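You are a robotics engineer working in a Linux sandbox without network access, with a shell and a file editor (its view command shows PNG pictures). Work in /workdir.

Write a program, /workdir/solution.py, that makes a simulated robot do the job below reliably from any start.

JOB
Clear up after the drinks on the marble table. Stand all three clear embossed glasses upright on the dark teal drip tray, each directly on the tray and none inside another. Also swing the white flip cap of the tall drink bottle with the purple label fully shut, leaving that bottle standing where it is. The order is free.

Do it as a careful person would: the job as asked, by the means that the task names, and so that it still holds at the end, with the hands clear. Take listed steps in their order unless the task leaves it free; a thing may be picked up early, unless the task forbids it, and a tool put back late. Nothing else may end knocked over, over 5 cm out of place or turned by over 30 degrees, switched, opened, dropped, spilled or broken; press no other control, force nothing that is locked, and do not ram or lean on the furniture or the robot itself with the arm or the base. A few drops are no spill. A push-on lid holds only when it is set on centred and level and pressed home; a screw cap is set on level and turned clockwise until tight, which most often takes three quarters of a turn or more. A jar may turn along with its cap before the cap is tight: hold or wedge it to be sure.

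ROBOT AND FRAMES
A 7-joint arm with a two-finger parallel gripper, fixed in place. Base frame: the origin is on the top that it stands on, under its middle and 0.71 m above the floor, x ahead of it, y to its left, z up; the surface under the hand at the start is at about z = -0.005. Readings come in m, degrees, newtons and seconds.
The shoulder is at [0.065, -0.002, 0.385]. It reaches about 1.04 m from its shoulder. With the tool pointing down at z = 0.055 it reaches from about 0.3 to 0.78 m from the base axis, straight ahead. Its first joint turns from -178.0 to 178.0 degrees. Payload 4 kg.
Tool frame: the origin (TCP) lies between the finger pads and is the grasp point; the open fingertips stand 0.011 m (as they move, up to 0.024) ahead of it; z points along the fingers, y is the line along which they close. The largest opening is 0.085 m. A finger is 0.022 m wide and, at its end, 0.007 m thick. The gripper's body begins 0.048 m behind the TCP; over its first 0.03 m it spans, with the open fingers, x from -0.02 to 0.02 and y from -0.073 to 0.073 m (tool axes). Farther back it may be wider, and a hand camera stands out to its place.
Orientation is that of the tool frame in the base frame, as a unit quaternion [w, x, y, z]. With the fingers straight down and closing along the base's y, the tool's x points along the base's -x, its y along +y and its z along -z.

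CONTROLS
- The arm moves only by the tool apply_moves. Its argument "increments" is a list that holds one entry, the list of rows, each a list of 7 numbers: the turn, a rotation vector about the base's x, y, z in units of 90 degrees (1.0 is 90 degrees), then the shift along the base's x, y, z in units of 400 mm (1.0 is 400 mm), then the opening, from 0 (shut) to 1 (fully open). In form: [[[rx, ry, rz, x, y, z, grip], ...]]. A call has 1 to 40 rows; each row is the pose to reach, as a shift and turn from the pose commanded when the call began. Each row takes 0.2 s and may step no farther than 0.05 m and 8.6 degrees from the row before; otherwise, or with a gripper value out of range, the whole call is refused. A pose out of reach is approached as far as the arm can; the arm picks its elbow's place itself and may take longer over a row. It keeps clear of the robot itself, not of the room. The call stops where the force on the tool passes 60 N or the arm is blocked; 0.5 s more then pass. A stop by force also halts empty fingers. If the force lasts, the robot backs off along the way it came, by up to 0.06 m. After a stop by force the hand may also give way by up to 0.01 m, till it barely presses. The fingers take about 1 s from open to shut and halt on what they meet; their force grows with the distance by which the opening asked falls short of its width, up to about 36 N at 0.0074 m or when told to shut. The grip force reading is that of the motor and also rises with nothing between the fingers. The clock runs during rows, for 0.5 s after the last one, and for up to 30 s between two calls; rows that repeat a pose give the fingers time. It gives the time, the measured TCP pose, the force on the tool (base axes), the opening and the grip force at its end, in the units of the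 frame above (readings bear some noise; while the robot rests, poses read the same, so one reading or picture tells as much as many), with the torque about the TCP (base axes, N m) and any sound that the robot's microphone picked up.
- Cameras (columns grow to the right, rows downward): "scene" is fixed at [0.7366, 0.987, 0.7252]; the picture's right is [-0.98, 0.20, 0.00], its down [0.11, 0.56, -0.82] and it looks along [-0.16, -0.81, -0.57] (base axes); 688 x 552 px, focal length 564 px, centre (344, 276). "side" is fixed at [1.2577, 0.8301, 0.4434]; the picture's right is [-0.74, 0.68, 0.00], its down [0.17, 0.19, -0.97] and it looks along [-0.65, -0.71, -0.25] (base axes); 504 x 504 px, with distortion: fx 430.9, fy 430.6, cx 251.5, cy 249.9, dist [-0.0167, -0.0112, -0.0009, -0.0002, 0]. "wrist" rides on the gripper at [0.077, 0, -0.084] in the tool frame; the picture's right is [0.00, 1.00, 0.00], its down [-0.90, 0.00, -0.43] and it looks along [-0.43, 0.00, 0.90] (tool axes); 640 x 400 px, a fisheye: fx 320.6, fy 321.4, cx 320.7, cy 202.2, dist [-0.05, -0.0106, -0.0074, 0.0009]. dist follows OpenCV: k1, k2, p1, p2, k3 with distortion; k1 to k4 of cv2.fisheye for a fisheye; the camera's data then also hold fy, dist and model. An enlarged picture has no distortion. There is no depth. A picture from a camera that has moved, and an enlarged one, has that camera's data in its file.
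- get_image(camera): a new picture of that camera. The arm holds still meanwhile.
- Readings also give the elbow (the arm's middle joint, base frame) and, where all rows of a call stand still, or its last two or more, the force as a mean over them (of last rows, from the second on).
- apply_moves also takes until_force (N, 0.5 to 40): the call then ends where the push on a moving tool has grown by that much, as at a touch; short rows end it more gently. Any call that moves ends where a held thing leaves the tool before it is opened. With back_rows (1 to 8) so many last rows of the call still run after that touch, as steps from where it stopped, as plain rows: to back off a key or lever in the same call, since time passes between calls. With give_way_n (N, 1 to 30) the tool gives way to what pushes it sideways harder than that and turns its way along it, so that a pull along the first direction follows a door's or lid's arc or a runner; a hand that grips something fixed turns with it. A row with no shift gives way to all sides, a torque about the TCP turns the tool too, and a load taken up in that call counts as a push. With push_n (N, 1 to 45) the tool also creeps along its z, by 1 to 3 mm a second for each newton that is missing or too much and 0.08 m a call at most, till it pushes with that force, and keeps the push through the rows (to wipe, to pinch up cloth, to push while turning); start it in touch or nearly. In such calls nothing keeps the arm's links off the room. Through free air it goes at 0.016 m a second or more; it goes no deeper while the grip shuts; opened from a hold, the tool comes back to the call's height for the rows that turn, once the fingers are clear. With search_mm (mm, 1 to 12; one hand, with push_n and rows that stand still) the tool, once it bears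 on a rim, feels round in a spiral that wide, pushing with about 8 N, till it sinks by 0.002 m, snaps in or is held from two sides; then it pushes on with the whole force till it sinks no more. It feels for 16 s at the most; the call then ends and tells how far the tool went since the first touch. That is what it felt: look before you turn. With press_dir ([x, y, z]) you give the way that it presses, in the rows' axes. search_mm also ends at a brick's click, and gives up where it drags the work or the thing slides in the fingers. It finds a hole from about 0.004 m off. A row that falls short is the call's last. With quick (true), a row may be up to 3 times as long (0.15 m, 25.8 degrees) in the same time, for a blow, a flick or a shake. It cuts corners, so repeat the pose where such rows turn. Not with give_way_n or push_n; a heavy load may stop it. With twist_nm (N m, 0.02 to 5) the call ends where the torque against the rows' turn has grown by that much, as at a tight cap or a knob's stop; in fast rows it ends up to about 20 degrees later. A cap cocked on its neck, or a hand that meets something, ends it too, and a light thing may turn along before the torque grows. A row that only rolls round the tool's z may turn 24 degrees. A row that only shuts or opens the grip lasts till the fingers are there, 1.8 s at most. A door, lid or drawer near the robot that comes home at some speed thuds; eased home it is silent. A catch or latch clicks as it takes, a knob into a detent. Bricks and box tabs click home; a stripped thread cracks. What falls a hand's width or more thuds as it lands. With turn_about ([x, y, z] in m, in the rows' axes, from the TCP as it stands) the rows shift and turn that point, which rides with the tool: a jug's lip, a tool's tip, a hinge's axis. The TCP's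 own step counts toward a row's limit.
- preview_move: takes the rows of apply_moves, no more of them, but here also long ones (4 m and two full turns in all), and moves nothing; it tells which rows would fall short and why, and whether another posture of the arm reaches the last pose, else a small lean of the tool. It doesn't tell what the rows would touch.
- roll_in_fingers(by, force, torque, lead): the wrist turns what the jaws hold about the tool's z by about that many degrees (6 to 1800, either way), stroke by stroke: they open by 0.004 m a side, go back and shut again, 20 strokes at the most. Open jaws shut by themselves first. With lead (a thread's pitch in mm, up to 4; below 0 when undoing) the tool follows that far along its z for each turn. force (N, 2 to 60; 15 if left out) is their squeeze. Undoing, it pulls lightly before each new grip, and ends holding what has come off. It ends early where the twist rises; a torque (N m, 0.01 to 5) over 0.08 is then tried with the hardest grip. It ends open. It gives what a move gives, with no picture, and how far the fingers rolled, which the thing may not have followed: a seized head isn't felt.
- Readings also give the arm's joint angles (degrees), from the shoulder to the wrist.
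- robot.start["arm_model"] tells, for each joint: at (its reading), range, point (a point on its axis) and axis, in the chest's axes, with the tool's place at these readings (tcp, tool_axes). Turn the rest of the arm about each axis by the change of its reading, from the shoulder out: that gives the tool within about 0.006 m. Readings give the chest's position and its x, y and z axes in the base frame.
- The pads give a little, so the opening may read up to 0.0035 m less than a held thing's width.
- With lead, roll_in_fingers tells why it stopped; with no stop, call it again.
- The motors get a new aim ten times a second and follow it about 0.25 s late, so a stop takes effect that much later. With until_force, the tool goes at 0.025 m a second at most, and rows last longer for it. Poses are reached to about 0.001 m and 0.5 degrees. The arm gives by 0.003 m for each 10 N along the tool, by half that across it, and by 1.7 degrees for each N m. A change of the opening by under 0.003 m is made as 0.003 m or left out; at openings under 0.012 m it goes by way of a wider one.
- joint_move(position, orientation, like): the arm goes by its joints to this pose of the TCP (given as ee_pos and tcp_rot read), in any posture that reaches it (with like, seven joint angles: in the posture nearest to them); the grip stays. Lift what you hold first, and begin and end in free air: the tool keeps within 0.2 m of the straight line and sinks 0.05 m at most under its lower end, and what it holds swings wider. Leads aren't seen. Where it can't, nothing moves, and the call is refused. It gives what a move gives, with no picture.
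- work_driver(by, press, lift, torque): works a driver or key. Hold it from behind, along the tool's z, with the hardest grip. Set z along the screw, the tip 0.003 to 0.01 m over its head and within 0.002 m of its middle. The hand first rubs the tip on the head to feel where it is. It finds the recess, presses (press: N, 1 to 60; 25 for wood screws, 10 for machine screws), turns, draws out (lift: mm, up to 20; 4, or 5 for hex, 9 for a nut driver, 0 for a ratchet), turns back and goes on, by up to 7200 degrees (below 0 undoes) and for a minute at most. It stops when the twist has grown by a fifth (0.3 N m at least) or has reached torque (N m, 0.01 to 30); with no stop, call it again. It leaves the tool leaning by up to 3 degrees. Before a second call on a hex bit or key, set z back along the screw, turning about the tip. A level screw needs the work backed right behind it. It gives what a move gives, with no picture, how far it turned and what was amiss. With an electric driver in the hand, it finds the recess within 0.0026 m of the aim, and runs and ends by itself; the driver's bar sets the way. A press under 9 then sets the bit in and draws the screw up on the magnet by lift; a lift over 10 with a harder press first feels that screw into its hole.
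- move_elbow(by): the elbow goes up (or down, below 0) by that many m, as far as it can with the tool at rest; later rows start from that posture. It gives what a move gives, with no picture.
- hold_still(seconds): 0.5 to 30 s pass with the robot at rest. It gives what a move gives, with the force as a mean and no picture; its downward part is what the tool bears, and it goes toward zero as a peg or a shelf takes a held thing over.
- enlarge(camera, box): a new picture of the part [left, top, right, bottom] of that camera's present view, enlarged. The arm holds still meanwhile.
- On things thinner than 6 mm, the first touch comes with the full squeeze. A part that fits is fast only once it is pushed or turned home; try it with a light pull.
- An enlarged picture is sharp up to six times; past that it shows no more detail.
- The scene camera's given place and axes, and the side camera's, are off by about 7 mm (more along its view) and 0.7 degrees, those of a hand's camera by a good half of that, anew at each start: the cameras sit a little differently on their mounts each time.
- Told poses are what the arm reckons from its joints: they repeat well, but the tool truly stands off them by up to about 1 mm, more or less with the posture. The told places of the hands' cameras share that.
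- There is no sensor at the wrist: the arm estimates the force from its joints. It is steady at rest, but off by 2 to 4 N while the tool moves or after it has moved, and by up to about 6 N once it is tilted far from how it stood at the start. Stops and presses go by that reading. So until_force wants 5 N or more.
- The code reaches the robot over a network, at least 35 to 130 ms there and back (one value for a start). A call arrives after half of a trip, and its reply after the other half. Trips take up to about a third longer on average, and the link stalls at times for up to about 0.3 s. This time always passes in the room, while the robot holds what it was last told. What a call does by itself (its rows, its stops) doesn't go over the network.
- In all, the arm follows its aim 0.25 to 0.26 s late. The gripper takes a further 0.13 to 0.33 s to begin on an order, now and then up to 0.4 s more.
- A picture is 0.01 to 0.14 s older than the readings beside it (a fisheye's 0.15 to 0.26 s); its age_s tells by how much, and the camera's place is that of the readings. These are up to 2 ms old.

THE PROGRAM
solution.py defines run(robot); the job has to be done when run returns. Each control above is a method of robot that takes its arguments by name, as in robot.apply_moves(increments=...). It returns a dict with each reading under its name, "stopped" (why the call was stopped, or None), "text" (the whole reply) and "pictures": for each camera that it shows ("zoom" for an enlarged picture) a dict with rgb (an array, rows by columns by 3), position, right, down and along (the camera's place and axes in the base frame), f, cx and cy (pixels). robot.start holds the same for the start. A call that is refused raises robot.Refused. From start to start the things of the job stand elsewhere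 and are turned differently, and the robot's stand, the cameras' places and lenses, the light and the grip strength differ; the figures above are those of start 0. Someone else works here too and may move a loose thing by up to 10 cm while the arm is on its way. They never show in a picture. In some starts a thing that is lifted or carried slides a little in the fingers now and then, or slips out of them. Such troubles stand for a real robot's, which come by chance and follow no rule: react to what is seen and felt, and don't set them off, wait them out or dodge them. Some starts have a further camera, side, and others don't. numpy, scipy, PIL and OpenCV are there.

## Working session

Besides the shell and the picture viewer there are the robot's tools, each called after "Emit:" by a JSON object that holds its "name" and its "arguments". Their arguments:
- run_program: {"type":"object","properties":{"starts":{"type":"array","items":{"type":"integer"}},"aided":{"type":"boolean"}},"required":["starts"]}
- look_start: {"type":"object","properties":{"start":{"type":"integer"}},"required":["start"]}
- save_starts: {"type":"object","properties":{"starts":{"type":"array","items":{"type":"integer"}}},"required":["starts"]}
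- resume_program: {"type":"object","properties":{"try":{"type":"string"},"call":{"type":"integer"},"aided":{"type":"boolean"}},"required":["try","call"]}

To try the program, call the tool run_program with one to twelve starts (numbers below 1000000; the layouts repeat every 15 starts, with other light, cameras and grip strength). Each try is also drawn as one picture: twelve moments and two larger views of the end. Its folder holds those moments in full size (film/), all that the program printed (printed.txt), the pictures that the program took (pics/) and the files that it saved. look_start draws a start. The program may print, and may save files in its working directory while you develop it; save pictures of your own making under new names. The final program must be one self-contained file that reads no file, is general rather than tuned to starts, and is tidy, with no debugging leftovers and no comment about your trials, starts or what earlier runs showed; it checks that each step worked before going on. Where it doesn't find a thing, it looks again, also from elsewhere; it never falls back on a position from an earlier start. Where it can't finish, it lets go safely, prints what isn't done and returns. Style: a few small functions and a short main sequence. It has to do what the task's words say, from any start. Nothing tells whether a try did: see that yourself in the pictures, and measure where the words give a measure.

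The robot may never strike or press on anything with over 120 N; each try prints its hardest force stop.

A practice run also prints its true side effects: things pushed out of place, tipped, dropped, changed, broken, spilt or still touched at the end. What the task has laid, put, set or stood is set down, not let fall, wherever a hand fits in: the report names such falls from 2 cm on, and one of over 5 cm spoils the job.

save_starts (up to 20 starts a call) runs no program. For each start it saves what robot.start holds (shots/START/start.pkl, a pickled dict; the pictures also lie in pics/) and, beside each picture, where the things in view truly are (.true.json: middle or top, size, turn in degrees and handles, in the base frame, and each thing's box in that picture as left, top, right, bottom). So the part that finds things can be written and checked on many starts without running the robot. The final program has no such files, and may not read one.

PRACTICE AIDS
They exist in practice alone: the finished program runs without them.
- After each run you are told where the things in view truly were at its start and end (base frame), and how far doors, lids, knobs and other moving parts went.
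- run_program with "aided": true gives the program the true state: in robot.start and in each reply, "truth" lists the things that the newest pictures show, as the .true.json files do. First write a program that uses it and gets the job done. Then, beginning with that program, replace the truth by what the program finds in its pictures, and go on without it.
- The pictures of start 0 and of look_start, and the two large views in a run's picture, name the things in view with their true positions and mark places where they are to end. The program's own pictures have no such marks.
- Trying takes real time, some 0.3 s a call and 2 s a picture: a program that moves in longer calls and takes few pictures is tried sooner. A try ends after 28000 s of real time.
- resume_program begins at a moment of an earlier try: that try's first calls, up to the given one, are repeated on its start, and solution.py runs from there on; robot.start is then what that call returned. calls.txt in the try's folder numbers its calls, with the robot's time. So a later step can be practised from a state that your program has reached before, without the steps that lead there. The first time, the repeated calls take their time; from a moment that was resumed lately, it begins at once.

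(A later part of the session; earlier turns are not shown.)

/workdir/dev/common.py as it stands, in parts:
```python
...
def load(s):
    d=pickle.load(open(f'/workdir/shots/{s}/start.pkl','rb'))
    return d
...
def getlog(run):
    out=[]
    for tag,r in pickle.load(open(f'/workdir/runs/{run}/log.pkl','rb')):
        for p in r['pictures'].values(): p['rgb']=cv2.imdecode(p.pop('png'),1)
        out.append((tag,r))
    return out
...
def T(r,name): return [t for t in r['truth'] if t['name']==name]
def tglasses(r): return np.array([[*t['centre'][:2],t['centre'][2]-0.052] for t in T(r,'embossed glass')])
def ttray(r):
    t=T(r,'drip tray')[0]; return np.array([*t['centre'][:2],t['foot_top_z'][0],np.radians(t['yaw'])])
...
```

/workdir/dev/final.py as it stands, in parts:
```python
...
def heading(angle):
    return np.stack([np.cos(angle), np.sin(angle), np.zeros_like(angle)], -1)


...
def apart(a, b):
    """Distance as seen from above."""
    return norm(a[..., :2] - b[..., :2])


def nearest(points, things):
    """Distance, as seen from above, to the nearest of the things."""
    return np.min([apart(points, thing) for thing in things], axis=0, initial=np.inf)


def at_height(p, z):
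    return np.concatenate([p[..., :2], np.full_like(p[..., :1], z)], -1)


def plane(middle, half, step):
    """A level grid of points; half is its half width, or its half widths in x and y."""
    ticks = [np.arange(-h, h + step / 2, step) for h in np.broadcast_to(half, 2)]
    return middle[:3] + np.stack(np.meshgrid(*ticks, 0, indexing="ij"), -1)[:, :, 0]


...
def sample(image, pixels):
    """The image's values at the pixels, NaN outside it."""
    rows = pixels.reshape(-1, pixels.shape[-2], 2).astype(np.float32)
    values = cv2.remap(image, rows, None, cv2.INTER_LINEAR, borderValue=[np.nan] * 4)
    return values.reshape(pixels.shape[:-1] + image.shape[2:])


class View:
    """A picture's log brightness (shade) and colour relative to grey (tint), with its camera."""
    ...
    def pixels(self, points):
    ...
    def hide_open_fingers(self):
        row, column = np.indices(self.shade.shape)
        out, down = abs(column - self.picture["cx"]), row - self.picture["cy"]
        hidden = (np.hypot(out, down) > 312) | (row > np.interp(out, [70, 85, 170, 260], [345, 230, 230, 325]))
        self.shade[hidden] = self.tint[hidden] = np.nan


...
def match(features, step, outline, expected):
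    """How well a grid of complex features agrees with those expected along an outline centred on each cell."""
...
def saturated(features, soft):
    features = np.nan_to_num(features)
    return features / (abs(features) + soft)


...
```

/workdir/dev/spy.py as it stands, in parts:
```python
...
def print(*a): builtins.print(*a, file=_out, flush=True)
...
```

Emit:
{"name": "run_program", "arguments": {"starts": [30,39,614,623,631,517], "aided": true}}

```text
start 30: the program ran to its end; ended at 556 s after 482 calls; force stops 0; side effects: embossed glass was let fall 4 cm into its place; picture: runs/016_start30/film.png
truly, at the start (base frame, m): embossed glass middle [0.524, 0.355, 0.049], turned -83.0 degrees; drip tray middle [0.305, 0.212, 0.005], turned -149.0 degrees; embossed glass middle [0.732, 0.45, 0.049], turned -131.0 degrees; embossed glass middle [0.784, 0.214, 0.049], turned -89.0 degrees; bottle flip cap middle [0.96, -0.007, 0.207], turned to 128.0 degrees (shut 0.0, open 150.0); tea box flap middle [0.499, -0.317, 0.275], turned to 79.9 degrees (shut 0.0, open 160.0)
truly, at the end (base frame, m): embossed glass middle [0.343, 0.251, 0.052], turned -76.0 degrees; drip tray middle [0.305, 0.212, 0.005], turned -149.0 degrees; embossed glass middle [0.732, 0.45, 0.049], turned -131.0 degrees; embossed glass middle [0.784, 0.214, 0.049], turned -89.0 degrees; bottle flip cap middle [0.986, 0.025, 0.208], turned to -0.0 degrees (shut 0.0, open 150.0)
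truly, parts that move: bottle flip cap turns from 0 (shut) to 150 (open) degrees: 128 at the start, -0 to 128 on the way, -0 at the end; tea box flap turns from 0 (shut) to 160 (open) degrees: 79.9 at the start, 79.9 to 79.9 on the way, 79.9 at the end; middle table drawer slides from 0 (shut) to 440 (open) mm: 0 at the start, 0 to 0 on the way, 0 at the end; left table drawer slides from 0 (shut) to 440 (open) mm: 0 at the start, 0 to 0 on the way, 0 at the end

start 39: the program ran to its end; ended at 394 s after 294 calls; force stops 0; side effects: none; picture: runs/016_start39/film.png
truly, at the start (base frame, m): embossed glass middle [0.621, 0.32, 0.052], turned -62.0 degrees; drip tray middle [0.325, 0.182, 0.007], turned 4.0 degrees; embossed glass middle [0.716, 0.033, 0.052], turned -65.0 degrees; embossed glass middle [0.816, 0.245, 0.052], turned -142.0 degrees; bottle flip cap middle [0.942, -0.104, 0.21], turned to 128.0 degrees (shut 0.0, open 150.0); tea box flap middle [0.448, -0.357, 0.278], turned to 79.9 degrees (shut 0.0, open 160.0); folded paper middle [0.383, -0.168, 0.006], its own corners [[0.31, -0.131, 0.0], [0.391, -0.202, 0.0], [0.416, -0.156, 0.0], [0.313, -0.126, 0.0]], 100% lying open; glass rack middle [0.655, -0.201, 0.114], turned -136.0 degrees
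truly, at the end (base frame, m): embossed glass middle [0.398, 0.218, 0.055], turned -38.0 degrees; drip tray middle [0.326, 0.178, 0.007], turned 5.0 degrees; embossed glass middle [0.329, 0.148, 0.055], turned -32.0 degrees; embossed glass middle [0.249, 0.202, 0.055], turned -121.0 degrees; bottle flip cap middle [0.971, -0.075, 0.211], turned to -0.0 degrees (shut 0.0, open 150.0)
truly, parts that move: bottle flip cap turns from 0 (shut) to 150 (open) degrees: 128 at the start, -0 to 128 on the way, -0 at the end; tea box flap turns from 0 (shut) to 160 (open) degrees: 79.9 at the start, 79.9 to 79.9 on the way, 79.9 at the end; left table drawer slides from 0 (shut) to 440 (open) mm: 0 at the start, 0 to 0 on the way, 0 at the end

start 614: the program ran to its end; ended at 860 s after 826 calls; force stops 0; side effects: embossed glass was let fall 4 cm into its place; picture: runs/016_start614/film.png
truly, at the start (base frame, m): embossed glass middle [0.114, -0.255, 0.049], turned -81.0 degrees; drip tray middle [0.471, -0.407, 0.005], turned -33.0 degrees; embossed glass middle [0.247, -0.307, 0.049], turned 106.0 degrees; embossed glass middle [0.359, -0.093, 0.049], turned -70.0 degrees; bottle flip cap middle [0.673, 0.001, 0.207], turned to 128.0 degrees (shut 0.0, open 150.0); drink bottle middle [0.647, 0.033, 0.104], turned -50.0 degrees; cotton pad middle [0.456, 0.14, 0.008], turned -94.0 degrees; cotton pad bag middle [0.457, 0.142, 0.005]; hair tie packet middle [0.328, 0.101, 0.005]; empty cake cup middle [0.611, -0.125, 0.015], turned -45.0 degrees; tissue sheet middle [0.393, 0.245, 0.051], its own corners [[0.376, 0.288, -0.003], [0.374, 0.287, 0.105], [0.36, 0.218, 0.105], [0.361, 0.219, -0.003]], 6% lying open; tissue roll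 middle [0.376, 0.248, 0.055], turned -50.0 degrees; tissue sheet middle [0.367, 0.259, 0.052], its own corners [[0.361, 0.219, -0.003], [0.359, 0.218, 0.105], [0.407, 0.26, 0.107], [0.407, 0.256, -0.001]], 6% lying open; desiccant sachet middle [0.658, -0.15, 0.001]
truly, at the end (base frame, m): embossed glass middle [0.114, -0.255, 0.049], turned -81.0 degrees; drip tray middle [0.471, -0.408, 0.005], turned -33.0 degrees; embossed glass middle [0.488, -0.459, 0.052], turned 131.0 degrees; embossed glass middle [0.359, -0.093, 0.049], turned -70.0 degrees; bottle flip cap middle [0.647, 0.033, 0.208], turned to -0.0 degrees (shut 0.0, open 150.0); tea box flap middle [0.887, -0.511, 0.275], turned to 79.9 degrees (shut 0.0, open 160.0)
truly, parts that move: bottle flip cap turns from 0 (shut) to 150 (open) degrees: 128 at the start, -0 to 128 on the way, -0 at the end; tea box flap turns from 0 (shut) to 160 (open) degrees: 79.9 at the start, 79.9 to 79.9 on the way, 79.9 at the end; left table drawer slides from 0 (shut) to 440 (open) mm: 0 at the start, 0 to 0 on the way, 0 at the end

start 623: the program ran to its end; ended at 873 s after 826 calls; force stops 0; side effects: embossed glass was let fall 4 cm into its place; picture: runs/016_start623/film.png
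truly, at the start (base frame, m): embossed glass middle [0.575, 0.249, 0.051], turned 68.0 degrees; drip tray middle [0.346, 0.167, 0.007], turned -140.0 degrees; embossed glass middle [0.879, 0.023, 0.051], turned -42.0 degrees; embossed glass middle [0.868, 0.193, 0.051], turned -26.0 degrees; bottle flip cap middle [0.954, -0.151, 0.209], turned to 128.0 degrees (shut 0.0, open 150.0); tea box flap middle [0.449, -0.383, 0.277], turned to 79.9 degrees (shut 0.0, open 160.0); tall tea box middle [0.444, -0.411, 0.123], turned -100.0 degrees; shopping bag middle [0.384, -0.422, 0.079]; wafer box middle [0.373, -0.466, 0.076], turned -138.0 degrees; cracker box middle [0.326, -0.502, 0.066], turned -138.0 degrees
truly, at the end (base frame, m): embossed glass middle [0.354, 0.133, 0.054], turned 83.0 degrees; drip tray middle [0.347, 0.165, 0.007], turned -140.0 degrees; embossed glass middle [0.879, 0.023, 0.051], turned -42.0 degrees; embossed glass middle [0.868, 0.193, 0.051], turned -26.0 degrees; bottle flip cap middle [0.985, -0.124, 0.21], turned to -0.0 degrees (shut 0.0, open 150.0)
truly, parts that move: bottle flip cap turns from 0 (shut) to 150 (open) degrees: 128 at the start, -0 to 128 on the way, -0 at the end; tea box flap turns from 0 (shut) to 160 (open) degrees: 79.9 at the start, 79.9 to 79.9 on the way, 79.9 at the end

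start 631: the program ran to its end; ended at 420 s after 338 calls; force stops 0; side effects: embossed glass was let fall 3 cm into its place; picture: runs/016_start631/film.png
truly, at the start (base frame, m): embossed glass middle [0.491, 0.221, 0.044], turned 125.0 degrees; drip tray middle [0.373, 0.021, -0.001], turned 80.0 degrees; embossed glass middle [0.737, 0.028, 0.044], turned -153.0 degrees; embossed glass middle [0.718, 0.253, 0.044], turned 122.0 degrees; bottle flip cap middle [0.907, -0.159, 0.202], turned to 128.0 degrees (shut 0.0, open 150.0); tea box flap middle [0.418, -0.423, 0.27], turned to 79.9 degrees (shut 0.0, open 160.0); tall tea box middle [0.415, -0.451, 0.115], turned -97.0 degrees; shopping bag middle [0.356, -0.467, 0.071]; wafer box middle [0.348, -0.512, 0.068], turned -135.0 degrees; cracker box middle [0.303, -0.551, 0.059], turned -134.0 degrees; glass rack middle [0.623, -0.263, 0.106], turned -135.0 degrees; folded paper middle [0.349, -0.235, -0.002], its own corners [[0.276, -0.2, -0.008], [0.358, -0.269, -0.008], [0.382, -0.223, -0.008], [0.278, -0.195, -0.008]], 100% lying open; folded paper middle [0.256, -0.357, -0.003], its own corners [[0.31, -0.312, 0.003], [0.197, -0.397, -0.007], [0.201, -0.403, -0.007], [0.314, -0.316, 0.002]], 100% lying open; folded paper middle [0.246, -0.288, 0.0], its own corners [[0.209, -0.239, -0.003], [0.248, -0.324, -0.003], [0.278, -0.303, -0.005], [0.214, -0.236, -0.003]], 100% lying open; folded paper middle [0.237, -0.326, -0.005], its own corners [[0.295, -0.286, -0.008], [0.195, -0.333, -0.008], [0.213, -0.362, -0.008], [0.298, -0.291, -0.008]], 100% lying open
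truly, at the end (base frame, m): embossed glass middle [0.409, 0.045, 0.047], turned 112.0 degrees; drip tray middle [0.373, 0.021, -0.001], turned 80.0 degrees; embossed glass middle [0.737, 0.028, 0.044], turned -153.0 degrees; embossed glass middle [0.718, 0.253, 0.044], turned 122.0 degrees; bottle flip cap middle [0.936, -0.13, 0.203], turned to -0.0 degrees (shut 0.0, open 150.0); folded paper middle [0.349, -0.235, -0.002], its own corners [[0.276, -0.2, -0.008], [0.358, -0.269, -0.008], [0.382, -0.223, -0.008], [0.278, -0.195, -0.008]], 100% lying open; folded paper middle [0.223, -0.223, -0.003], its own corners [[0.268, -0.178, 0.005], [0.174, -0.263, -0.008], [0.179, -0.268, -0.008], [0.271, -0.182, 0.005]], 100% lying open; tea box flap middle [0.418, -0.423, 0.27], turned to 79.9 degrees (shut 0.0, open 160.0)
truly, parts that move: bottle flip cap turns from 0 (shut) to 150 (open) degrees: 128 at the start, -0 to 128 on the way, -0 at the end; tea box flap turns from 0 (shut) to 160 (open) degrees: 79.9 at the start, 79.9 to 79.9 on the way, 79.9 at the end

start 517: the program ran to its end; ended at 529 s after 432 calls; force stops 0; side effects: none; picture: runs/016_start517/film.png
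truly, at the start (base frame, m): embossed glass middle [0.22, 0.265, 0.049], turned -56.0 degrees; drip tray middle [0.167, -0.288, 0.005], turned 158.0 degrees; embossed glass middle [0.442, 0.122, 0.049], turned 21.0 degrees; embossed glass middle [0.361, 0.281, 0.049], turned -43.0 degrees; bottle flip cap middle [0.757, 0.051, 0.207], turned to 128.0 degrees (shut 0.0, open 150.0); hair tie packet middle [0.549, 0.344, 0.005]; drink bottle middle [0.756, 0.092, 0.104], turned -89.0 degrees
truly, at the end (base frame, m): embossed glass middle [0.23, -0.344, 0.052], turned 167.0 degrees; drip tray middle [0.167, -0.288, 0.005], turned 158.0 degrees; embossed glass middle [0.088, -0.288, 0.052], turned -81.0 degrees; embossed glass middle [0.202, -0.246, 0.059], turned -150.0 degrees; bottle flip cap middle [0.756, 0.092, 0.208], turned to -0.0 degrees (shut 0.0, open 150.0); folded paper middle [0.325, -0.483, 0.003], its own corners [[0.324, -0.42, 0.01], [0.32, -0.546, -0.003], [0.328, -0.546, -0.003], [0.33, -0.42, 0.01]], 100% lying open; folded paper middle [0.422, -0.401, 0.003], its own corners [[0.346, -0.429, -0.003], [0.453, -0.419, -0.003], [0.436, -0.369, -0.003], [0.344, -0.424, -0.003]], 100% lying open; folded paper middle [0.388, -0.512, 0.005], its own corners [[0.327, -0.504, 0.003], [0.415, -0.536, 0.002], [0.422, -0.5, 0.0], [0.328, -0.498, 0.002]], 100% lying open; folded paper middle [0.374, -0.53, 0.0], its own corners [[0.388, -0.469, -0.002], [0.354, -0.589, 0.005], [0.361, -0.591, 0.005], [0.393, -0.471, -0.002]], 100% lying open
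truly, parts that move: bottle flip cap turns from 0 (shut) to 150 (open) degrees: 128 at the start, -0 to 128 on the way, -0 at the end; tea box flap turns from 0 (shut) to 160 (open) degrees: 79.9 at the start, 79.9 to 79.9 on the way, 79.9 at the end; left table drawer slides from 0 (shut) to 440 (open) mm: 0 at the start, 0 to 0 on the way, 0 at the end
```

```bash
cd /workdir; python3 dev/agg.py 016 | cut -c1-330 | head -6; cd runs; for r in 016_start614 016_start30; do echo $r; awk '/== DROP/{n++} n>=1' $r/trace.txt | grep -v -E '> (fit|measure_tray)' | sed 's/F \[[^]]*\] gap \(\S*\) \[[^]]*\]/gap \1/; s/np.float64//g' | cut -c1-190 | grep -E '^(>|==)|g[0-2]\[|stop|reach' | head -28; done
```

```text
016_start30 ScPpc TGDROPl? TGl? TGl? TGl? TS TGl? TS TGl? TGl? TGl? TGl? TGl? TGl? TGl? TGl? TGl? TS TGl? TGl? TGl? TGl? T !Not done: standing all three glasses on the tray presses 1 maxtilt 0 oor 0 []
016_start39 ScPpc TGDROPl? TS TGml TGDROPl? TGl? TGml TGDROPl? TGl TGml T presses 1 maxtilt 3 oor 0 ['s1', 's1', 's2', 's1']
016_start517 ScPpc TGDROPl? TGl? TGl? TGl? TGl? TGl? TGl? TGml TGDROPl? TGml TGDROPl? TS TS TS T !Not done: standing all three glasses on the tray presses 1 maxtilt 19 oor 0 ['s1', 's0', 's3', 's3']
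016_start614 ScPpc TGDROPl? TGl? TGl? TGl? TGl? TGl? TGl? TGl? TGl? TGl? TGl? TGl?S TGl? TGl? TGl? TGl? TGl? TGl? TGl? TGl? TGl? TGl? TGl? TGl?S TGl? TGl? TGl? TGl? TGl? TGl? TGl? TGl? TGl? TGl? TGl? TGl?S TGl? TGl? TGl? TGl? TGl? TGl? TGl? TGl? TGl? TGl? TGl? TGl? !Not done: standing all three glasses on the tray presses 1 maxt
016_start623 ScPpc TGDROPl? TGl? TGl? TGl? TGl? TGl? TGl? TGl? TGl? TGl? TGl? TGl?S TGl? TGl? TGl? TGl? TGl? TGl? TGl? TGl? TGl? TGl? TGl? TGl?S TGl? TGl? TGl? TGl? TGl? TGl? TGl? TGl? TGl? TGl? TGl? TGl?S TGl? TGl? TGl? TGl? TGl? TGl? TGl? TGl? TGl? TGl? TGl? TGl? !Not done: standing all three glasses on the tray presses 1 maxt
016_start631 ScPpc TGDROPl? TS TGl? TGl? TGl? TS TGl? TS TGl? T !Not done: standing all three glasses on the tray presses 1 maxtilt 1 oor 0 []
016_start614
== DROP
   131.4 [0.4667, -0.4862, 0.1338] gap 0.014 tray[0.471, -0.408, 0.005, -33.0] g1[0.488, -0.459, 0.052, 0]
== let_go
== look_for_glass
> find_glasses [ 0.488 -0.458] s=0.47 e=0.6 0.0s
== look_at_tray
> find_glasses [ 0.487 -0.458] s=0.67 e=0.9 0.1s
> plan_move (array([ 0.389, -0.39 , -0.002]), 1, (0.0), [(0.0), (0.0)]) 0.0s
== pinch_glass
> find_glasses  0.0s
== let_go
== look_for_glass
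> find_glasses [ 0.487 -0.458] s=0.54 e=0.9 0.0s
== look_at_tray
> find_glasses [ 0.487 -0.458] s=0.69 e=1.1 0.1s
> plan_move (array([ 0.389, -0.39 , -0.002]), 1, (0.0), [(0.0), (0.0)]) 0.0s
== pinch_glass
> find_glasses  0.0s
== let_go
== look_for_glass
> find_glasses [ 0.487 -0.458] s=0.55 e=1.1 0.0s
== look_at_tray
> find_glasses [ 0.487 -0.458] s=0.68 e=1.0 0.1s
> plan_move (array([ 0.389, -0.39 , -0.002]), 1, (0.0), [(0.0), (0.0)]) 0.0s
== pinch_glass
> find_glasses  0.0s
== let_go
== look_for_glass
016_start30
== DROP
   131.8 [0.3616, 0.2314, 0.1336] gap 0.0141 g0[0.343, 0.251, 0.052, 0]
== let_go
== look_for_glass
> find_glasses  0.0s
== look_at_tray
> find_glasses [0.342 0.25 ] s=0.44 e=1.4 0.1s
> plan_move (array([ 0.222,  0.2  , -0.002]), 1, (0.0), [(0.0), (0.0)]) 0.0s
== pinch_glass
> find_glasses  0.0s
== let_go
== look_for_glass
> find_glasses  0.0s
== look_at_tray
> find_glasses [0.342 0.25 ] s=0.45 e=1.4 0.1s
> plan_move (array([ 0.221,  0.2  , -0.002]), 1, (0.0), [(0.0), (0.0)]) 0.0s
== pinch_glass
> find_glasses  0.0s
== let_go
== look_for_glass
> find_glasses  0.0s
== look_at_tray
> find_glasses [0.342 0.25 ] s=0.44 e=1.7 0.1s
> plan_move (array([ 0.221,  0.2  , -0.002]), 1, (0.0), [(0.0), (0.0)]) 0.0s
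== pinch_glass
> find_glasses  0.0s
== let_go
== look_for_glass
```

```bash
cd /workdir/runs; for r in 016_start517; do echo $r; awk '/== DROP/{n++} n>=3' $r/trace.txt | grep -v -E '> (fit|measure_tray)' | sed 's/F \[[^]]*\] gap \(\S*\) \[[^]]*\]/gap \1/; s/np.float64//g' | cut -c1-190 | grep -E '^(>|==)|g[0-2]\[|stop|reach' | tail -32; done
```

```text
016_start517
== DROP
   300.0 [0.2421, -0.2143, 0.1346] gap 0.0139 tray[0.167, -0.287, 0.005, 158.0] g2[0.212, -0.238, 0.063, 6]
   301.1 [0.2422, -0.214, 0.134] gap 0.0053 g2[0.209, -0.233, 0.064, 4]
== let_go
   302.2 [0.2426, -0.2136, 0.134] gap 0.0053 tray[0.167, -0.288, 0.005, 158.0] g2[0.209, -0.233, 0.064, 3] stopped in row 2: the force on the tool changed by as much as was asked; the comman
   303.2 [0.243, -0.2133, 0.1339] gap 0.0053 g2[0.209, -0.233, 0.065, 3] stopped in row 2: the force on the tool changed by as much as was asked; the commanded pose now lies on the ro
   304.5 [0.2421, -0.2137, 0.1339] gap 0.0199 g2[0.206, -0.235, 0.063, 7]
   305.8 [0.2426, -0.2139, 0.194] gap 0.0199 g0[0.23, -0.344, 0.052, 0] g2[0.202, -0.246, 0.059, 19]
== look_for_glass
> find_glasses [ 0.09  -0.287] s=0.60 e=2.2 | [ 0.233 -0.341] s=0.58 e=4.4 0.1s
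== look_at_tray
> find_glasses [ 0.231 -0.343] s=0.81 e=1.7 | [ 0.088 -0.288] s=0.71 e=0.3 0.1s
== survey
> find_mount_error [-0.006  0.006 -0.   ] 0.1s
> find_bottle [ 0.755  0.095 -0.005  0.   ] 3.5s
> find_glasses [ 0.088 -0.288] s=0.57 e=0.0 | [ 0.232 -0.342] s=0.54 e=2.8 1.8s
== look_at_tray
> find_glasses [ 0.231 -0.343] s=0.81 e=2.0 | [ 0.088 -0.287] s=0.73 e=1.5 0.1s
== survey
> find_mount_error [-0.005  0.006 -0.001] 0.1s
> find_bottle [ 0.755  0.1   -0.005  0.   ] 3.3s
> find_glasses [ 0.23  -0.346] s=0.48 e=2.0 | [ 0.09  -0.286] s=0.48 e=2.8 1.5s
== look_at_tray
> find_glasses [ 0.231 -0.342] s=0.81 e=2.4 | [ 0.088 -0.288] s=0.70 e=0.1 0.1s
== survey
> find_mount_error [-0.005  0.007 -0.001] 0.1s
> find_bottle [ 0.76   0.095 -0.005  0.   ] 3.7s
> find_glasses [ 0.086 -0.288] s=0.56 e=2.0 | [ 0.23  -0.342] s=0.49 e=2.0 1.7s
== look_at_tray
> find_glasses [ 0.232 -0.342] s=0.81 e=2.7 | [ 0.088 -0.287] s=0.73 e=0.7 0.1s
```

```bash
cd /workdir/dev; nproc; cat > d1.py <<'E'
import sys,re,glob,collections
from common import *
import final as F
from multiprocessing import Pool
def one(run):
    log=getlog(run); out=[]; seen=set()
    me=np.array([float(x) for x in re.search(r'find_mount_error \[([^]]*)\]',open(f'/workdir/runs/{run}/trace.txt').read()).group(1).split()])
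    tray=ttray(log[0][1])
    for tag,r in log[1:]:
        if tag not in('look_at_tray','pinch_glass','look_for_glass') or not r.get('truth'): continue
        (c,p),=r['pictures'].items(); g=tglasses(r)
        if len(g)<3 or max(t['tilt'] for t in T(r,'embossed glass'))>4: continue
        key=(c,tuple(np.round(p['position'],2)),tuple(np.round(g,2).ravel()))
        if key in seen: continue
        seen.add(key)
        if tag=='pinch_glass': tag='hover' if r['ee_pos'][2]>0.18 else 'pre'
        if tag=='look_at_tray': tag=c; mid=tray[:3]
        else: mid=F.at_height(g[np.argmin(F.apart(g,np.array(r['ee_pos'])))],tray[2])
        out.append(dict(run=run,tag=tag,pic=p,me=me,mid=mid,g=g,on=F.apart(g,tray)<0.11))
    return out
if __name__=='__main__':
    runs=[r.split('/')[-2] for p in sys.argv[1:] for r in sorted(glob.glob(f'/workdir/runs/{p}*/log.pkl'))]
    R=sum(Pool(4).map(one,runs),[]); pickle.dump(R,open('close.pkl','wb')); print(collections.Counter(r['tag'] for r in R))
E
python3 d1.py 010 011_start3[1-8] 011_start4[013] 016; cat > d2.py <<'E'
from common import *
import final as F
R=pickle.load(open('close.pkl','rb')); ims=[]; import collections; n=collections.Counter()
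for r in R:
    v=None
    for g,on in zip(r['g'],r['on']):
        if on and r['tag'] in('hover','pre','look_for_glass') and F.apart(g,r['mid'])<0.01 and n[r['run'],r['tag']]<1:
            n[r['run'],r['tag']]+=1
            v=F.View(r['pic'],r['me']); P=F.plane(g+0.104*F.UP,0.06,0.0005)
            im=np.nan_to_num(F.sample(r['pic']['rgb'].astype(np.float32),v.pixels(P)))*1.5
            ims.append(cv2.putText(im.clip(0,255).astype(np.uint8),r['tag']+r['run'][9:],(2,12),0,0.4,(255,255,0)))
ims=ims[:18]; ims+=[ims[0]*0]*(-len(ims)%6)
cv2.imwrite('m.jpg',np.vstack([np.hstack(ims[i:i+6]) for i in range(0,len(ims),6)])[...,::-1])
E
python3 d2.py
```

```text
2
Counter({'wrist': 87, 'zoom': 87, 'hover': 71, 'pre': 63, 'look_for_glass': 23})
```

View /workdir/dev/m.jpg

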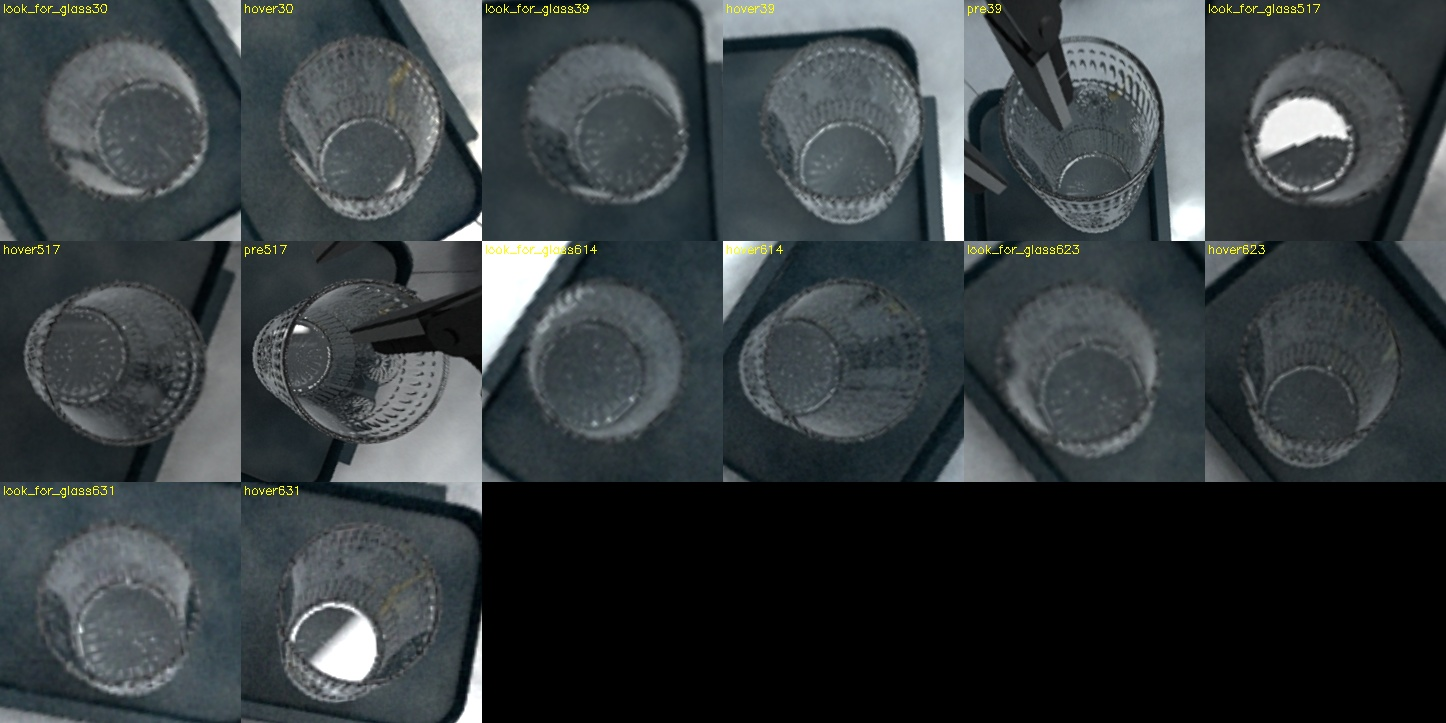

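```bash
cd /workdir/dev; cat > d3.py <<'E'
from common import *
import final as F, collections
from scipy import ndimage as N
from multiprocessing import Pool
R=pickle.load(open('close.pkl','rb'))
E1,E2=np.exp(1j*F.ROUND),np.exp(2j*F.ROUND)
def ring(f,r,e): return F.match(f,0.001,r*F.heading(F.ROUND),e)
def one(r):
    v=F.View(r['pic'],r['me']); P=F.plane(r['mid']+0.104*F.UP,0.2,0.001); px=v.pixels(P)
    s=F.sample(v.shade,px); t=F.sample(v.tint,px)[...,0]; b=1.6; M={}
    d=lambda s,o,b=b:N.gaussian_filter(s,b,o)
    L=(d(s,(2,0))-d(s,(0,2))+2j*d(s,(1,1)))*b*b; G=(d(s,(1,0))+1j*d(s,(0,1)))*b
    M['line']=ring(F.saturated(L,0.03),0.04,E2); M['line01']=ring(F.saturated(L,0.01),0.04,E2)
    M['line36']=-ring(F.saturated(L,0.03),0.036,E2)
    g=F.saturated(G,0.03)
    M['in38']=-ring(g,0.038,E1); M['in39']=-ring(g,0.039,E1)
    g2=g*g/(abs(g)+1e-9)
    M['abs42']=ring(g2,0.042,E2); M['abs38']=ring(g2,0.038,E2)
    GT=(d(t,(1,0),2)+1j*d(t,(0,1),2))*2
    M['col42']=-ring(F.saturated(GT,0.015),0.042,E1)
    tex=N.gaussian_filter(np.nan_to_num(abs(s-d(s,0))),1.2); tex=tex/(tex+0.02)
    M['tex']=ring(tex,0.038,E1*0+1)-ring(tex,0.047,E1*0+1)
    vis=ring(np.isfinite(s)*1.,0.046,E1*0+1)
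    return P.astype(np.float32),{k:m.astype(np.float16) for k,m in M.items()},vis.astype(np.float16)
if __name__=='__main__':
    pickle.dump(Pool(2).map(one,R),open('maps.pkl','wb'))
E
python3 d3.py; cat > d4.py <<'E'
from common import *
import final as F, collections,sys
R=pickle.load(open('close.pkl','rb')); D=pickle.load(open('maps.pkl','rb'))
K=list(D[0][1]); S=[]
for r,(P,M,vis) in zip(R,D):
    X=np.stack([M[k] for k in K],-1).astype(np.float32); far=F.nearest(P,list(r['g']))>0.012
    neg=X[far]; keep=(neg>np.percentile(neg,99,axis=0)).any(1); pos=[]
    for g,on in zip(r['g'],r['on']):
        m=(F.apart(P,g)<0.008)
        if m.any() and vis[m].mean()>0.98 and (F.apart(g,r['mid'])<0.01 or (on and r['tag'] in('wrist','zoom'))): pos.append((on,X[m],F.apart(P[m],g)))
    S.append((r['tag'],neg[keep],pos))
def ev(**w):
    W=np.array([w.get(k,0) for k in K],np.float32); Pp=collections.defaultdict(list); Nn=collections.defaultdict(list); E=collections.defaultdict(list)
    for tag,neg,pos in S:
        Nn[tag].append((neg@W).max())
        for on,x,d in pos: Pp[tag,bool(on)].append((x@W).max()); E[bool(on)].append(d[(x@W).argmax()]*1000)
    print(w); print('   ',' | '.join(f"{t[:5]} off {min(Pp[t,False],default=9):.2f} on {min(Pp[t,True],default=9):.2f}/{np.median(Pp[t,True]):.2f} F {max(Nn[t]):.2f}" for t in Nn),'err',[f'{np.mean(e):.1f}/{max(e):.1f}' for e in E.values()])
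if __name__=='__main__':
    for k in K: ev(**{k:1})
    ev(line=.5,in38=.5); ev(line=.4,in38=.3,abs42=.3); ev(line=.4,in38=.3,col42=.3); ev(line=.6,col42=.4);ev(line=.3,in38=.2,abs42=.25,col42=.25); ev(line=.3,in38=.2,abs42=.25,col42=.25,tex=.3)
E
python3 d4.py
```

```text
{'line': 1}
    wrist off 9.00 on 0.26/0.53 F 0.35 | zoom off 9.00 on 0.39/0.62 F 0.36 | hover off 0.35 on 0.20/0.29 F 0.36 | pre off 0.17 on 0.40/0.44 F 0.37 | look_ off 0.49 on 0.29/0.36 F 0.32 err ['1.4/4.1', '2.6/7.6']
{'line01': 1}
    wrist off 9.00 on 0.34/0.63 F 0.42 | zoom off 9.00 on 0.46/0.71 F 0.42 | hover off 0.42 on 0.25/0.36 F 0.45 | pre off 0.19 on 0.45/0.50 F 0.42 | look_ off 0.58 on 0.38/0.48 F 0.39 err ['1.4/4.1', '2.6/7.6']
{'line36': 1}
    wrist off 9.00 on 0.25/0.48 F 0.41 | zoom off 9.00 on 0.30/0.54 F 0.48 | hover off 0.45 on 0.24/0.33 F 0.36 | pre off 0.17 on 0.38/0.43 F 0.38 | look_ off 0.32 on 0.27/0.46 F 0.49 err ['1.5/7.0', '2.7/8.0']
{'in38': 1}
    wrist off 9.00 on 0.43/0.56 F 0.51 | zoom off 9.00 on 0.45/0.66 F 0.53 | hover off 0.60 on 0.37/0.47 F 0.62 | pre off 0.05 on 0.47/0.48 F 0.56 | look_ off 0.57 on 0.50/0.65 F 0.50 err ['1.6/5.1', '2.7/8.0']
{'in39': 1}
    wrist off 9.00 on 0.35/0.52 F 0.51 | zoom off 9.00 on 0.42/0.61 F 0.53 | hover off 0.26 on 0.43/0.48 F 0.63 | pre off 0.06 on 0.51/0.56 F 0.55 | look_ off 0.09 on 0.49/0.70 F 0.49 err ['1.7/6.1', '3.7/8.0']
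{'abs42': 1}
    wrist off 9.00 on 0.45/0.62 F 0.55 | zoom off 9.00 on 0.48/0.66 F 0.55 | hover off 0.67 on 0.35/0.54 F 0.52 | pre off 0.23 on 0.55/0.57 F 0.46 | look_ off 0.73 on 0.46/0.62 F 0.55 err ['1.8/5.7', '3.0/6.4']
{'abs38': 1}
    wrist off 9.00 on 0.40/0.53 F 0.58 | zoom off 9.00 on 0.48/0.64 F 0.60 | hover off 0.61 on 0.34/0.42 F 0.54 | pre off 0.24 on 0.46/0.47 F 0.53 | look_ off 0.61 on 0.45/0.63 F 0.50 err ['1.7/5.8', '2.4/7.6']
{'col42': 1}
    wrist off 9.00 on 0.14/0.39 F 0.38 | zoom off 9.00 on 0.18/0.43 F 0.40 | hover off 0.03 on 0.42/0.56 F 0.44 | pre off 0.01 on 0.34/0.35 F 0.40 | look_ off -0.03 on 0.60/0.67 F 0.37 err ['3.9/8.0', '2.0/7.8']
{'tex': 1}
    wrist off 9.00 on 0.12/0.28 F 0.32 | zoom off 9.00 on 0.19/0.34 F 0.37 | hover off 0.34 on 0.14/0.25 F 0.37 | pre off 0.10 on 0.24/0.25 F 0.35 | look_ off 0.40 on 0.17/0.27 F 0.31 err ['1.6/7.8', '3.1/7.6']
{'line': 0.5, 'in38': 0.5}
    wrist off 9.00 on 0.33/0.55 F 0.39 | zoom off 9.00 on 0.42/0.66 F 0.39 | hover off 0.50 on 0.30/0.35 F 0.45 | pre off 0.10 on 0.43/0.46 F 0.43 | look_ off 0.53 on 0.38/0.51 F 0.36 err ['1.4/4.1', '2.6/8.0']
{'line': 0.4, 'in38': 0.3, 'abs42': 0.3}
    wrist off 9.00 on 0.32/0.55 F 0.35 | zoom off 9.00 on 0.39/0.63 F 0.35 | hover off 0.49 on 0.34/0.36 F 0.41 | pre off 0.12 on 0.43/0.46 F 0.37 | look_ off 0.54 on 0.33/0.48 F 0.34 err ['1.3/4.1', '2.5/6.7']
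{'line': 0.4, 'in38': 0.3, 'col42': 0.3}
    wrist off 9.00 on 0.35/0.45 F 0.31 | zoom off 9.00 on 0.43/0.55 F 0.29 | hover off 0.46 on 0.32/0.37 F 0.38 | pre off 0.11 on 0.39/0.39 F 0.30 | look_ off 0.44 on 0.41/0.52 F 0.32 err ['1.4/4.1', '2.3/7.8']
{'line': 0.6, 'col42': 0.4}
    wrist off 9.00 on 0.30/0.41 F 0.25 | zoom off 9.00 on 0.37/0.51 F 0.23 | hover off 0.37 on 0.28/0.37 F 0.37 | pre off 0.15 on 0.36/0.36 F 0.31 | look_ off 0.39 on 0.38/0.45 F 0.28 err ['1.3/4.1', '2.2/5.0']
{'line': 0.3, 'in38': 0.2, 'abs42': 0.25, 'col42': 0.25}
    wrist off 9.00 on 0.36/0.47 F 0.29 | zoom off 9.00 on 0.43/0.56 F 0.29 | hover off 0.47 on 0.38/0.41 F 0.34 | pre off 0.12 on 0.40/0.40 F 0.27 | look_ off 0.46 on 0.37/0.52 F 0.32 err ['1.3/4.1', '2.3/6.7']
{'line': 0.3, 'in38': 0.2, 'abs42': 0.25, 'col42': 0.25, 'tex': 0.3}
    wrist off 9.00 on 0.41/0.54 F 0.34 | zoom off 9.00 on 0.52/0.64 F 0.32 | hover off 0.57 on 0.39/0.46 F 0.39 | pre off 0.13 on 0.46/0.46 F 0.35 | look_ off 0.56 on 0.43/0.58 F 0.35 err ['1.3/4.1', '2.3/5.0']
```

```bash
cd /workdir/dev; rm maps.pkl; cat > d5.py <<'E'
import sys,re,glob,collections
from common import *
import final as F
out=[]
for run in [r.split('/')[-2] for p in ('010','011_start3[1368]','011_start4[013]','016') for r in sorted(glob.glob(f'/workdir/runs/{p}*/log.pkl'))]:
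    log=pickle.load(open(f'/workdir/runs/{run}/log.pkl','rb'))
    me=np.array([float(x) for x in re.search(r'find_mount_error \[([^]]*)\]',open(f'/workdir/runs/{run}/trace.txt').read()).group(1).split()])
    S=[r for t,r in log if t=='survey']; tray=ttray(log[0][1])
    for part in (S[:16],S[16:35]):
        if part: g=tglasses(part[-1]); out.append(dict(run=run,pics=[r['pictures']['wrist'] for r in part],me=me,g=g,on=F.apart(g,tray)<0.11))
pickle.dump(out,open('surveys.pkl','wb')); print(len(out))
E
python3 d5.py; cat > d6.py <<'E'
from common import *
import final as F, collections
from scipy import ndimage as N
from multiprocessing import Pool
E1,E2=np.exp(1j*F.ROUND),np.exp(2j*F.ROUND)
def slope(im,b): return b*(N.gaussian_filter(im,b,(1,0))+1j*N.gaussian_filter(im,b,(0,1)))
def cues(v,P,step):
    px=v.pixels(P); s=F.sample(v.shade,px); t=F.sample(v.tint,px)[...,0]; b=0.0016/step
    ring=lambda f,r,e:F.match(f,step,r*F.heading(F.ROUND),e)
    d=lambda o:N.gaussian_filter(s,b,o)
    L=(d((2,0))-d((0,2))+2j*d((1,1)))*b*b; g=F.saturated(slope(s,b),0.03)
    return np.array([ring(F.saturated(L,0.03),0.04,E2),-ring(g,0.038,E1),ring(g*g/(abs(g)+1e-9),0.042,E2),-ring(F.saturated(slope(t,b),0.012),0.042,E1)])
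W=np.array([[1,0,0,0],[.6,.4,0,.4],[.4,.3,.3,.35],[.55,0,.45,.4],[1,0,0,.5],[.7,.3,0,.5]],np.float32)
def one(r):
    if 'pics' in r:
        V=[F.View({**p,'rgb':cv2.imdecode(p['png'],1)},r['me']) for p in r['pics']]; [v.hide_open_fingers() for v in V]; step=.002; P=F.plane(F.AREA_MIDDLE,F.AREA_HALF,step); tag='survey'
    else: V=[F.View(r['pic'],r['me'])]; step=.001; P=F.plane(r['mid'],0.22,step); tag=r['tag']
    C=np.array([cues(v,P+.104*F.UP,step) for v in V]); out=[]
    for w in W:
        maps=np.tensordot(w,C,(0,1)); sc=(maps.max(0)+np.sort(N.maximum_filter(maps,(1,7,7)),axis=0)[-2:].mean(0))/2
        pos=[]
        for g,on in zip(r['g'],r['on']):
            if tag=='survey' or F.apart(g,r['mid'])<0.01 and tag not in('wrist','zoom') or (on and tag in('wrist','zoom')):
                d=F.apart(P,g); m=d<0.07; pos.append((bool(on),sc[m].max(),d[m][sc[m].argmax()]*1000))
        out.append((pos,sc[F.nearest(P,list(r['g']))>0.07].max()))
    return tag,r['run'],out
if __name__=='__main__':
    R=pickle.load(open('surveys.pkl','rb'))+pickle.load(open('close.pkl','rb'))
    O=Pool(2).map(one,R,chunksize=1); pickle.dump(O,open('o.pkl','wb'))
    for i,w in enumerate(W):
        print(w)
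        for t in ('survey','wrist','zoom','hover','pre','look_for_glass'):
            pos=[p for tag,run,o in O if tag==t for p in o[i][0]]; f=sorted(o[i][1] for tag,run,o in O if tag==t)
            low=lambda on:np.round(sorted(float(p[1]) for p in pos if p[0]==on and p[2]<9)[:3],2)
            print(f'   {t[:6]:6} off',low(False),'on',low(True),'false',np.round(f[-2:],2),'wrong',sum(p[2]>=9 for p in pos),'/',len(pos))
E
time python3 d6.py
```

```text
23
[1. 0. 0. 0.]
   survey off [0.6  0.6  0.64] on [0.41 0.44 0.44] false [0.4 0.4] wrong 2 / 69
   wrist  off [] on [0.26 0.27 0.31] false [0.29 0.29] wrong 2 / 114
   zoom   off [] on [0.39 0.4  0.42] false [0.3  0.31] wrong 0 / 114
   hover  off [0.35 0.65 0.68] on [0.28 0.29 0.31] false [0.39 0.42] wrong 5 / 71
   pre    off [0.28 0.36 0.46] on [0.4  0.49] false [0.32 0.34] wrong 1 / 63
   look_f off [0.49 0.53 0.76] on [0.29 0.31 0.31] false [0.28 0.28] wrong 0 / 23
[0.6 0.4 0.  0.4]
   survey off [0.56 0.58 0.59] on [0.56 0.56 0.62] false [0.59 0.68] wrong 1 / 69
   wrist  off [] on [0.5 0.5 0.5] false [0.33 0.33] wrong 0 / 114
   zoom   off [] on [0.61 0.61 0.61] false [0.33 0.34] wrong 0 / 114
   hover  off [0.64 0.7  0.71] on [0.44 0.45 0.49] false [0.55 0.56] wrong 0 / 71
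   pre    off [0.42 0.48 0.5 ] on [0.55 0.55] false [0.4  0.41] wrong 1 / 63
   look_f off [0.62 0.64 0.68] on [0.55 0.57 0.58] false [0.34 0.34] wrong 0 / 23
[0.4  0.3  0.3  0.35]
   survey off [0.53 0.53 0.57] on [0.48 0.56 0.58] false [0.53 0.58] wrong 0 / 69
   wrist  off [] on [0.5  0.51 0.52] false [0.33 0.33] wrong 0 / 114
   zoom   off [] on [0.59 0.59 0.6 ] false [0.34 0.35] wrong 0 / 114
   hover  off [0.64 0.71 0.71] on [0.52 0.53 0.54] false [0.51 0.54] wrong 0 / 71
   pre    off [0.42 0.44 0.52] on [0.54 0.54] false [0.36 0.37] wrong 1 / 63
   look_f off [0.62 0.62 0.69] on [0.51 0.55 0.55] false [0.32 0.32] wrong 0 / 23
[0.55 0.   0.45 0.4 ]
   survey off [0.51 0.53 0.56] on [0.45 0.56 0.58] false [0.53 0.56] wrong 0 / 69
   wrist  off [] on [0.49 0.5  0.52] false [0.27 0.28] wrong 0 / 114
   zoom   off [] on [0.6  0.6  0.61] false [0.27 0.29] wrong 0 / 114
   hover  off [0.59 0.7  0.73] on [0.5  0.51 0.57] false [0.51 0.54] wrong 0 / 71
   pre    off [0.43 0.47 0.48] on [0.54 0.56] false [0.37 0.38] wrong 1 / 63
   look_f off [0.63 0.64 0.71] on [0.49 0.54 0.54] false [0.28 0.29] wrong 0 / 23
[1.  0.  0.  0.5]
   survey off [0.59 0.59 0.62] on [0.56 0.57 0.6 ] false [0.6  0.67] wrong 1 / 69
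   wrist  off [] on [0.44 0.5  0.5 ] false [0.27 0.28] wrong 0 / 114
   zoom   off [] on [0.58 0.58 0.59] false [0.27 0.27] wrong 0 / 114
   hover  off [0.55 0.68 0.74] on [0.38 0.39 0.44] false [0.57 0.57] wrong 0 / 71
   pre    off [0.42 0.5  0.52] on [0.56 0.58] false [0.41 0.45] wrong 1 / 63
   look_f off [0.61 0.64 0.68] on [0.54 0.54 0.55] false [0.28 0.32] wrong 0 / 23
[0.7 0.3 0.  0.5]
   survey off [0.57 0.59 0.59] on [0.57 0.61 0.64] false [0.63 0.72] wrong 1 / 69
   wrist  off [] on [0.51 0.51 0.51] false [0.32 0.33] wrong 0 / 114
   zoom   off [] on [0.63 0.63 0.63] false [0.32 0.32] wrong 0 / 114
   hover  off [0.64 0.7  0.72] on [0.47 0.48 0.49] false [0.58 0.58] wrong 0 / 71
   pre    off [0.43 0.5  0.51] on [0.57 0.58] false [0.41 0.45] wrong 1 / 63
   look_f off [0.64 0.65 0.67] on [0.59 0.59 0.6 ] false [0.32 0.34] wrong 0 / 23
real	2m13.036s
user	4m11.946s
sys	0m9.519s
```

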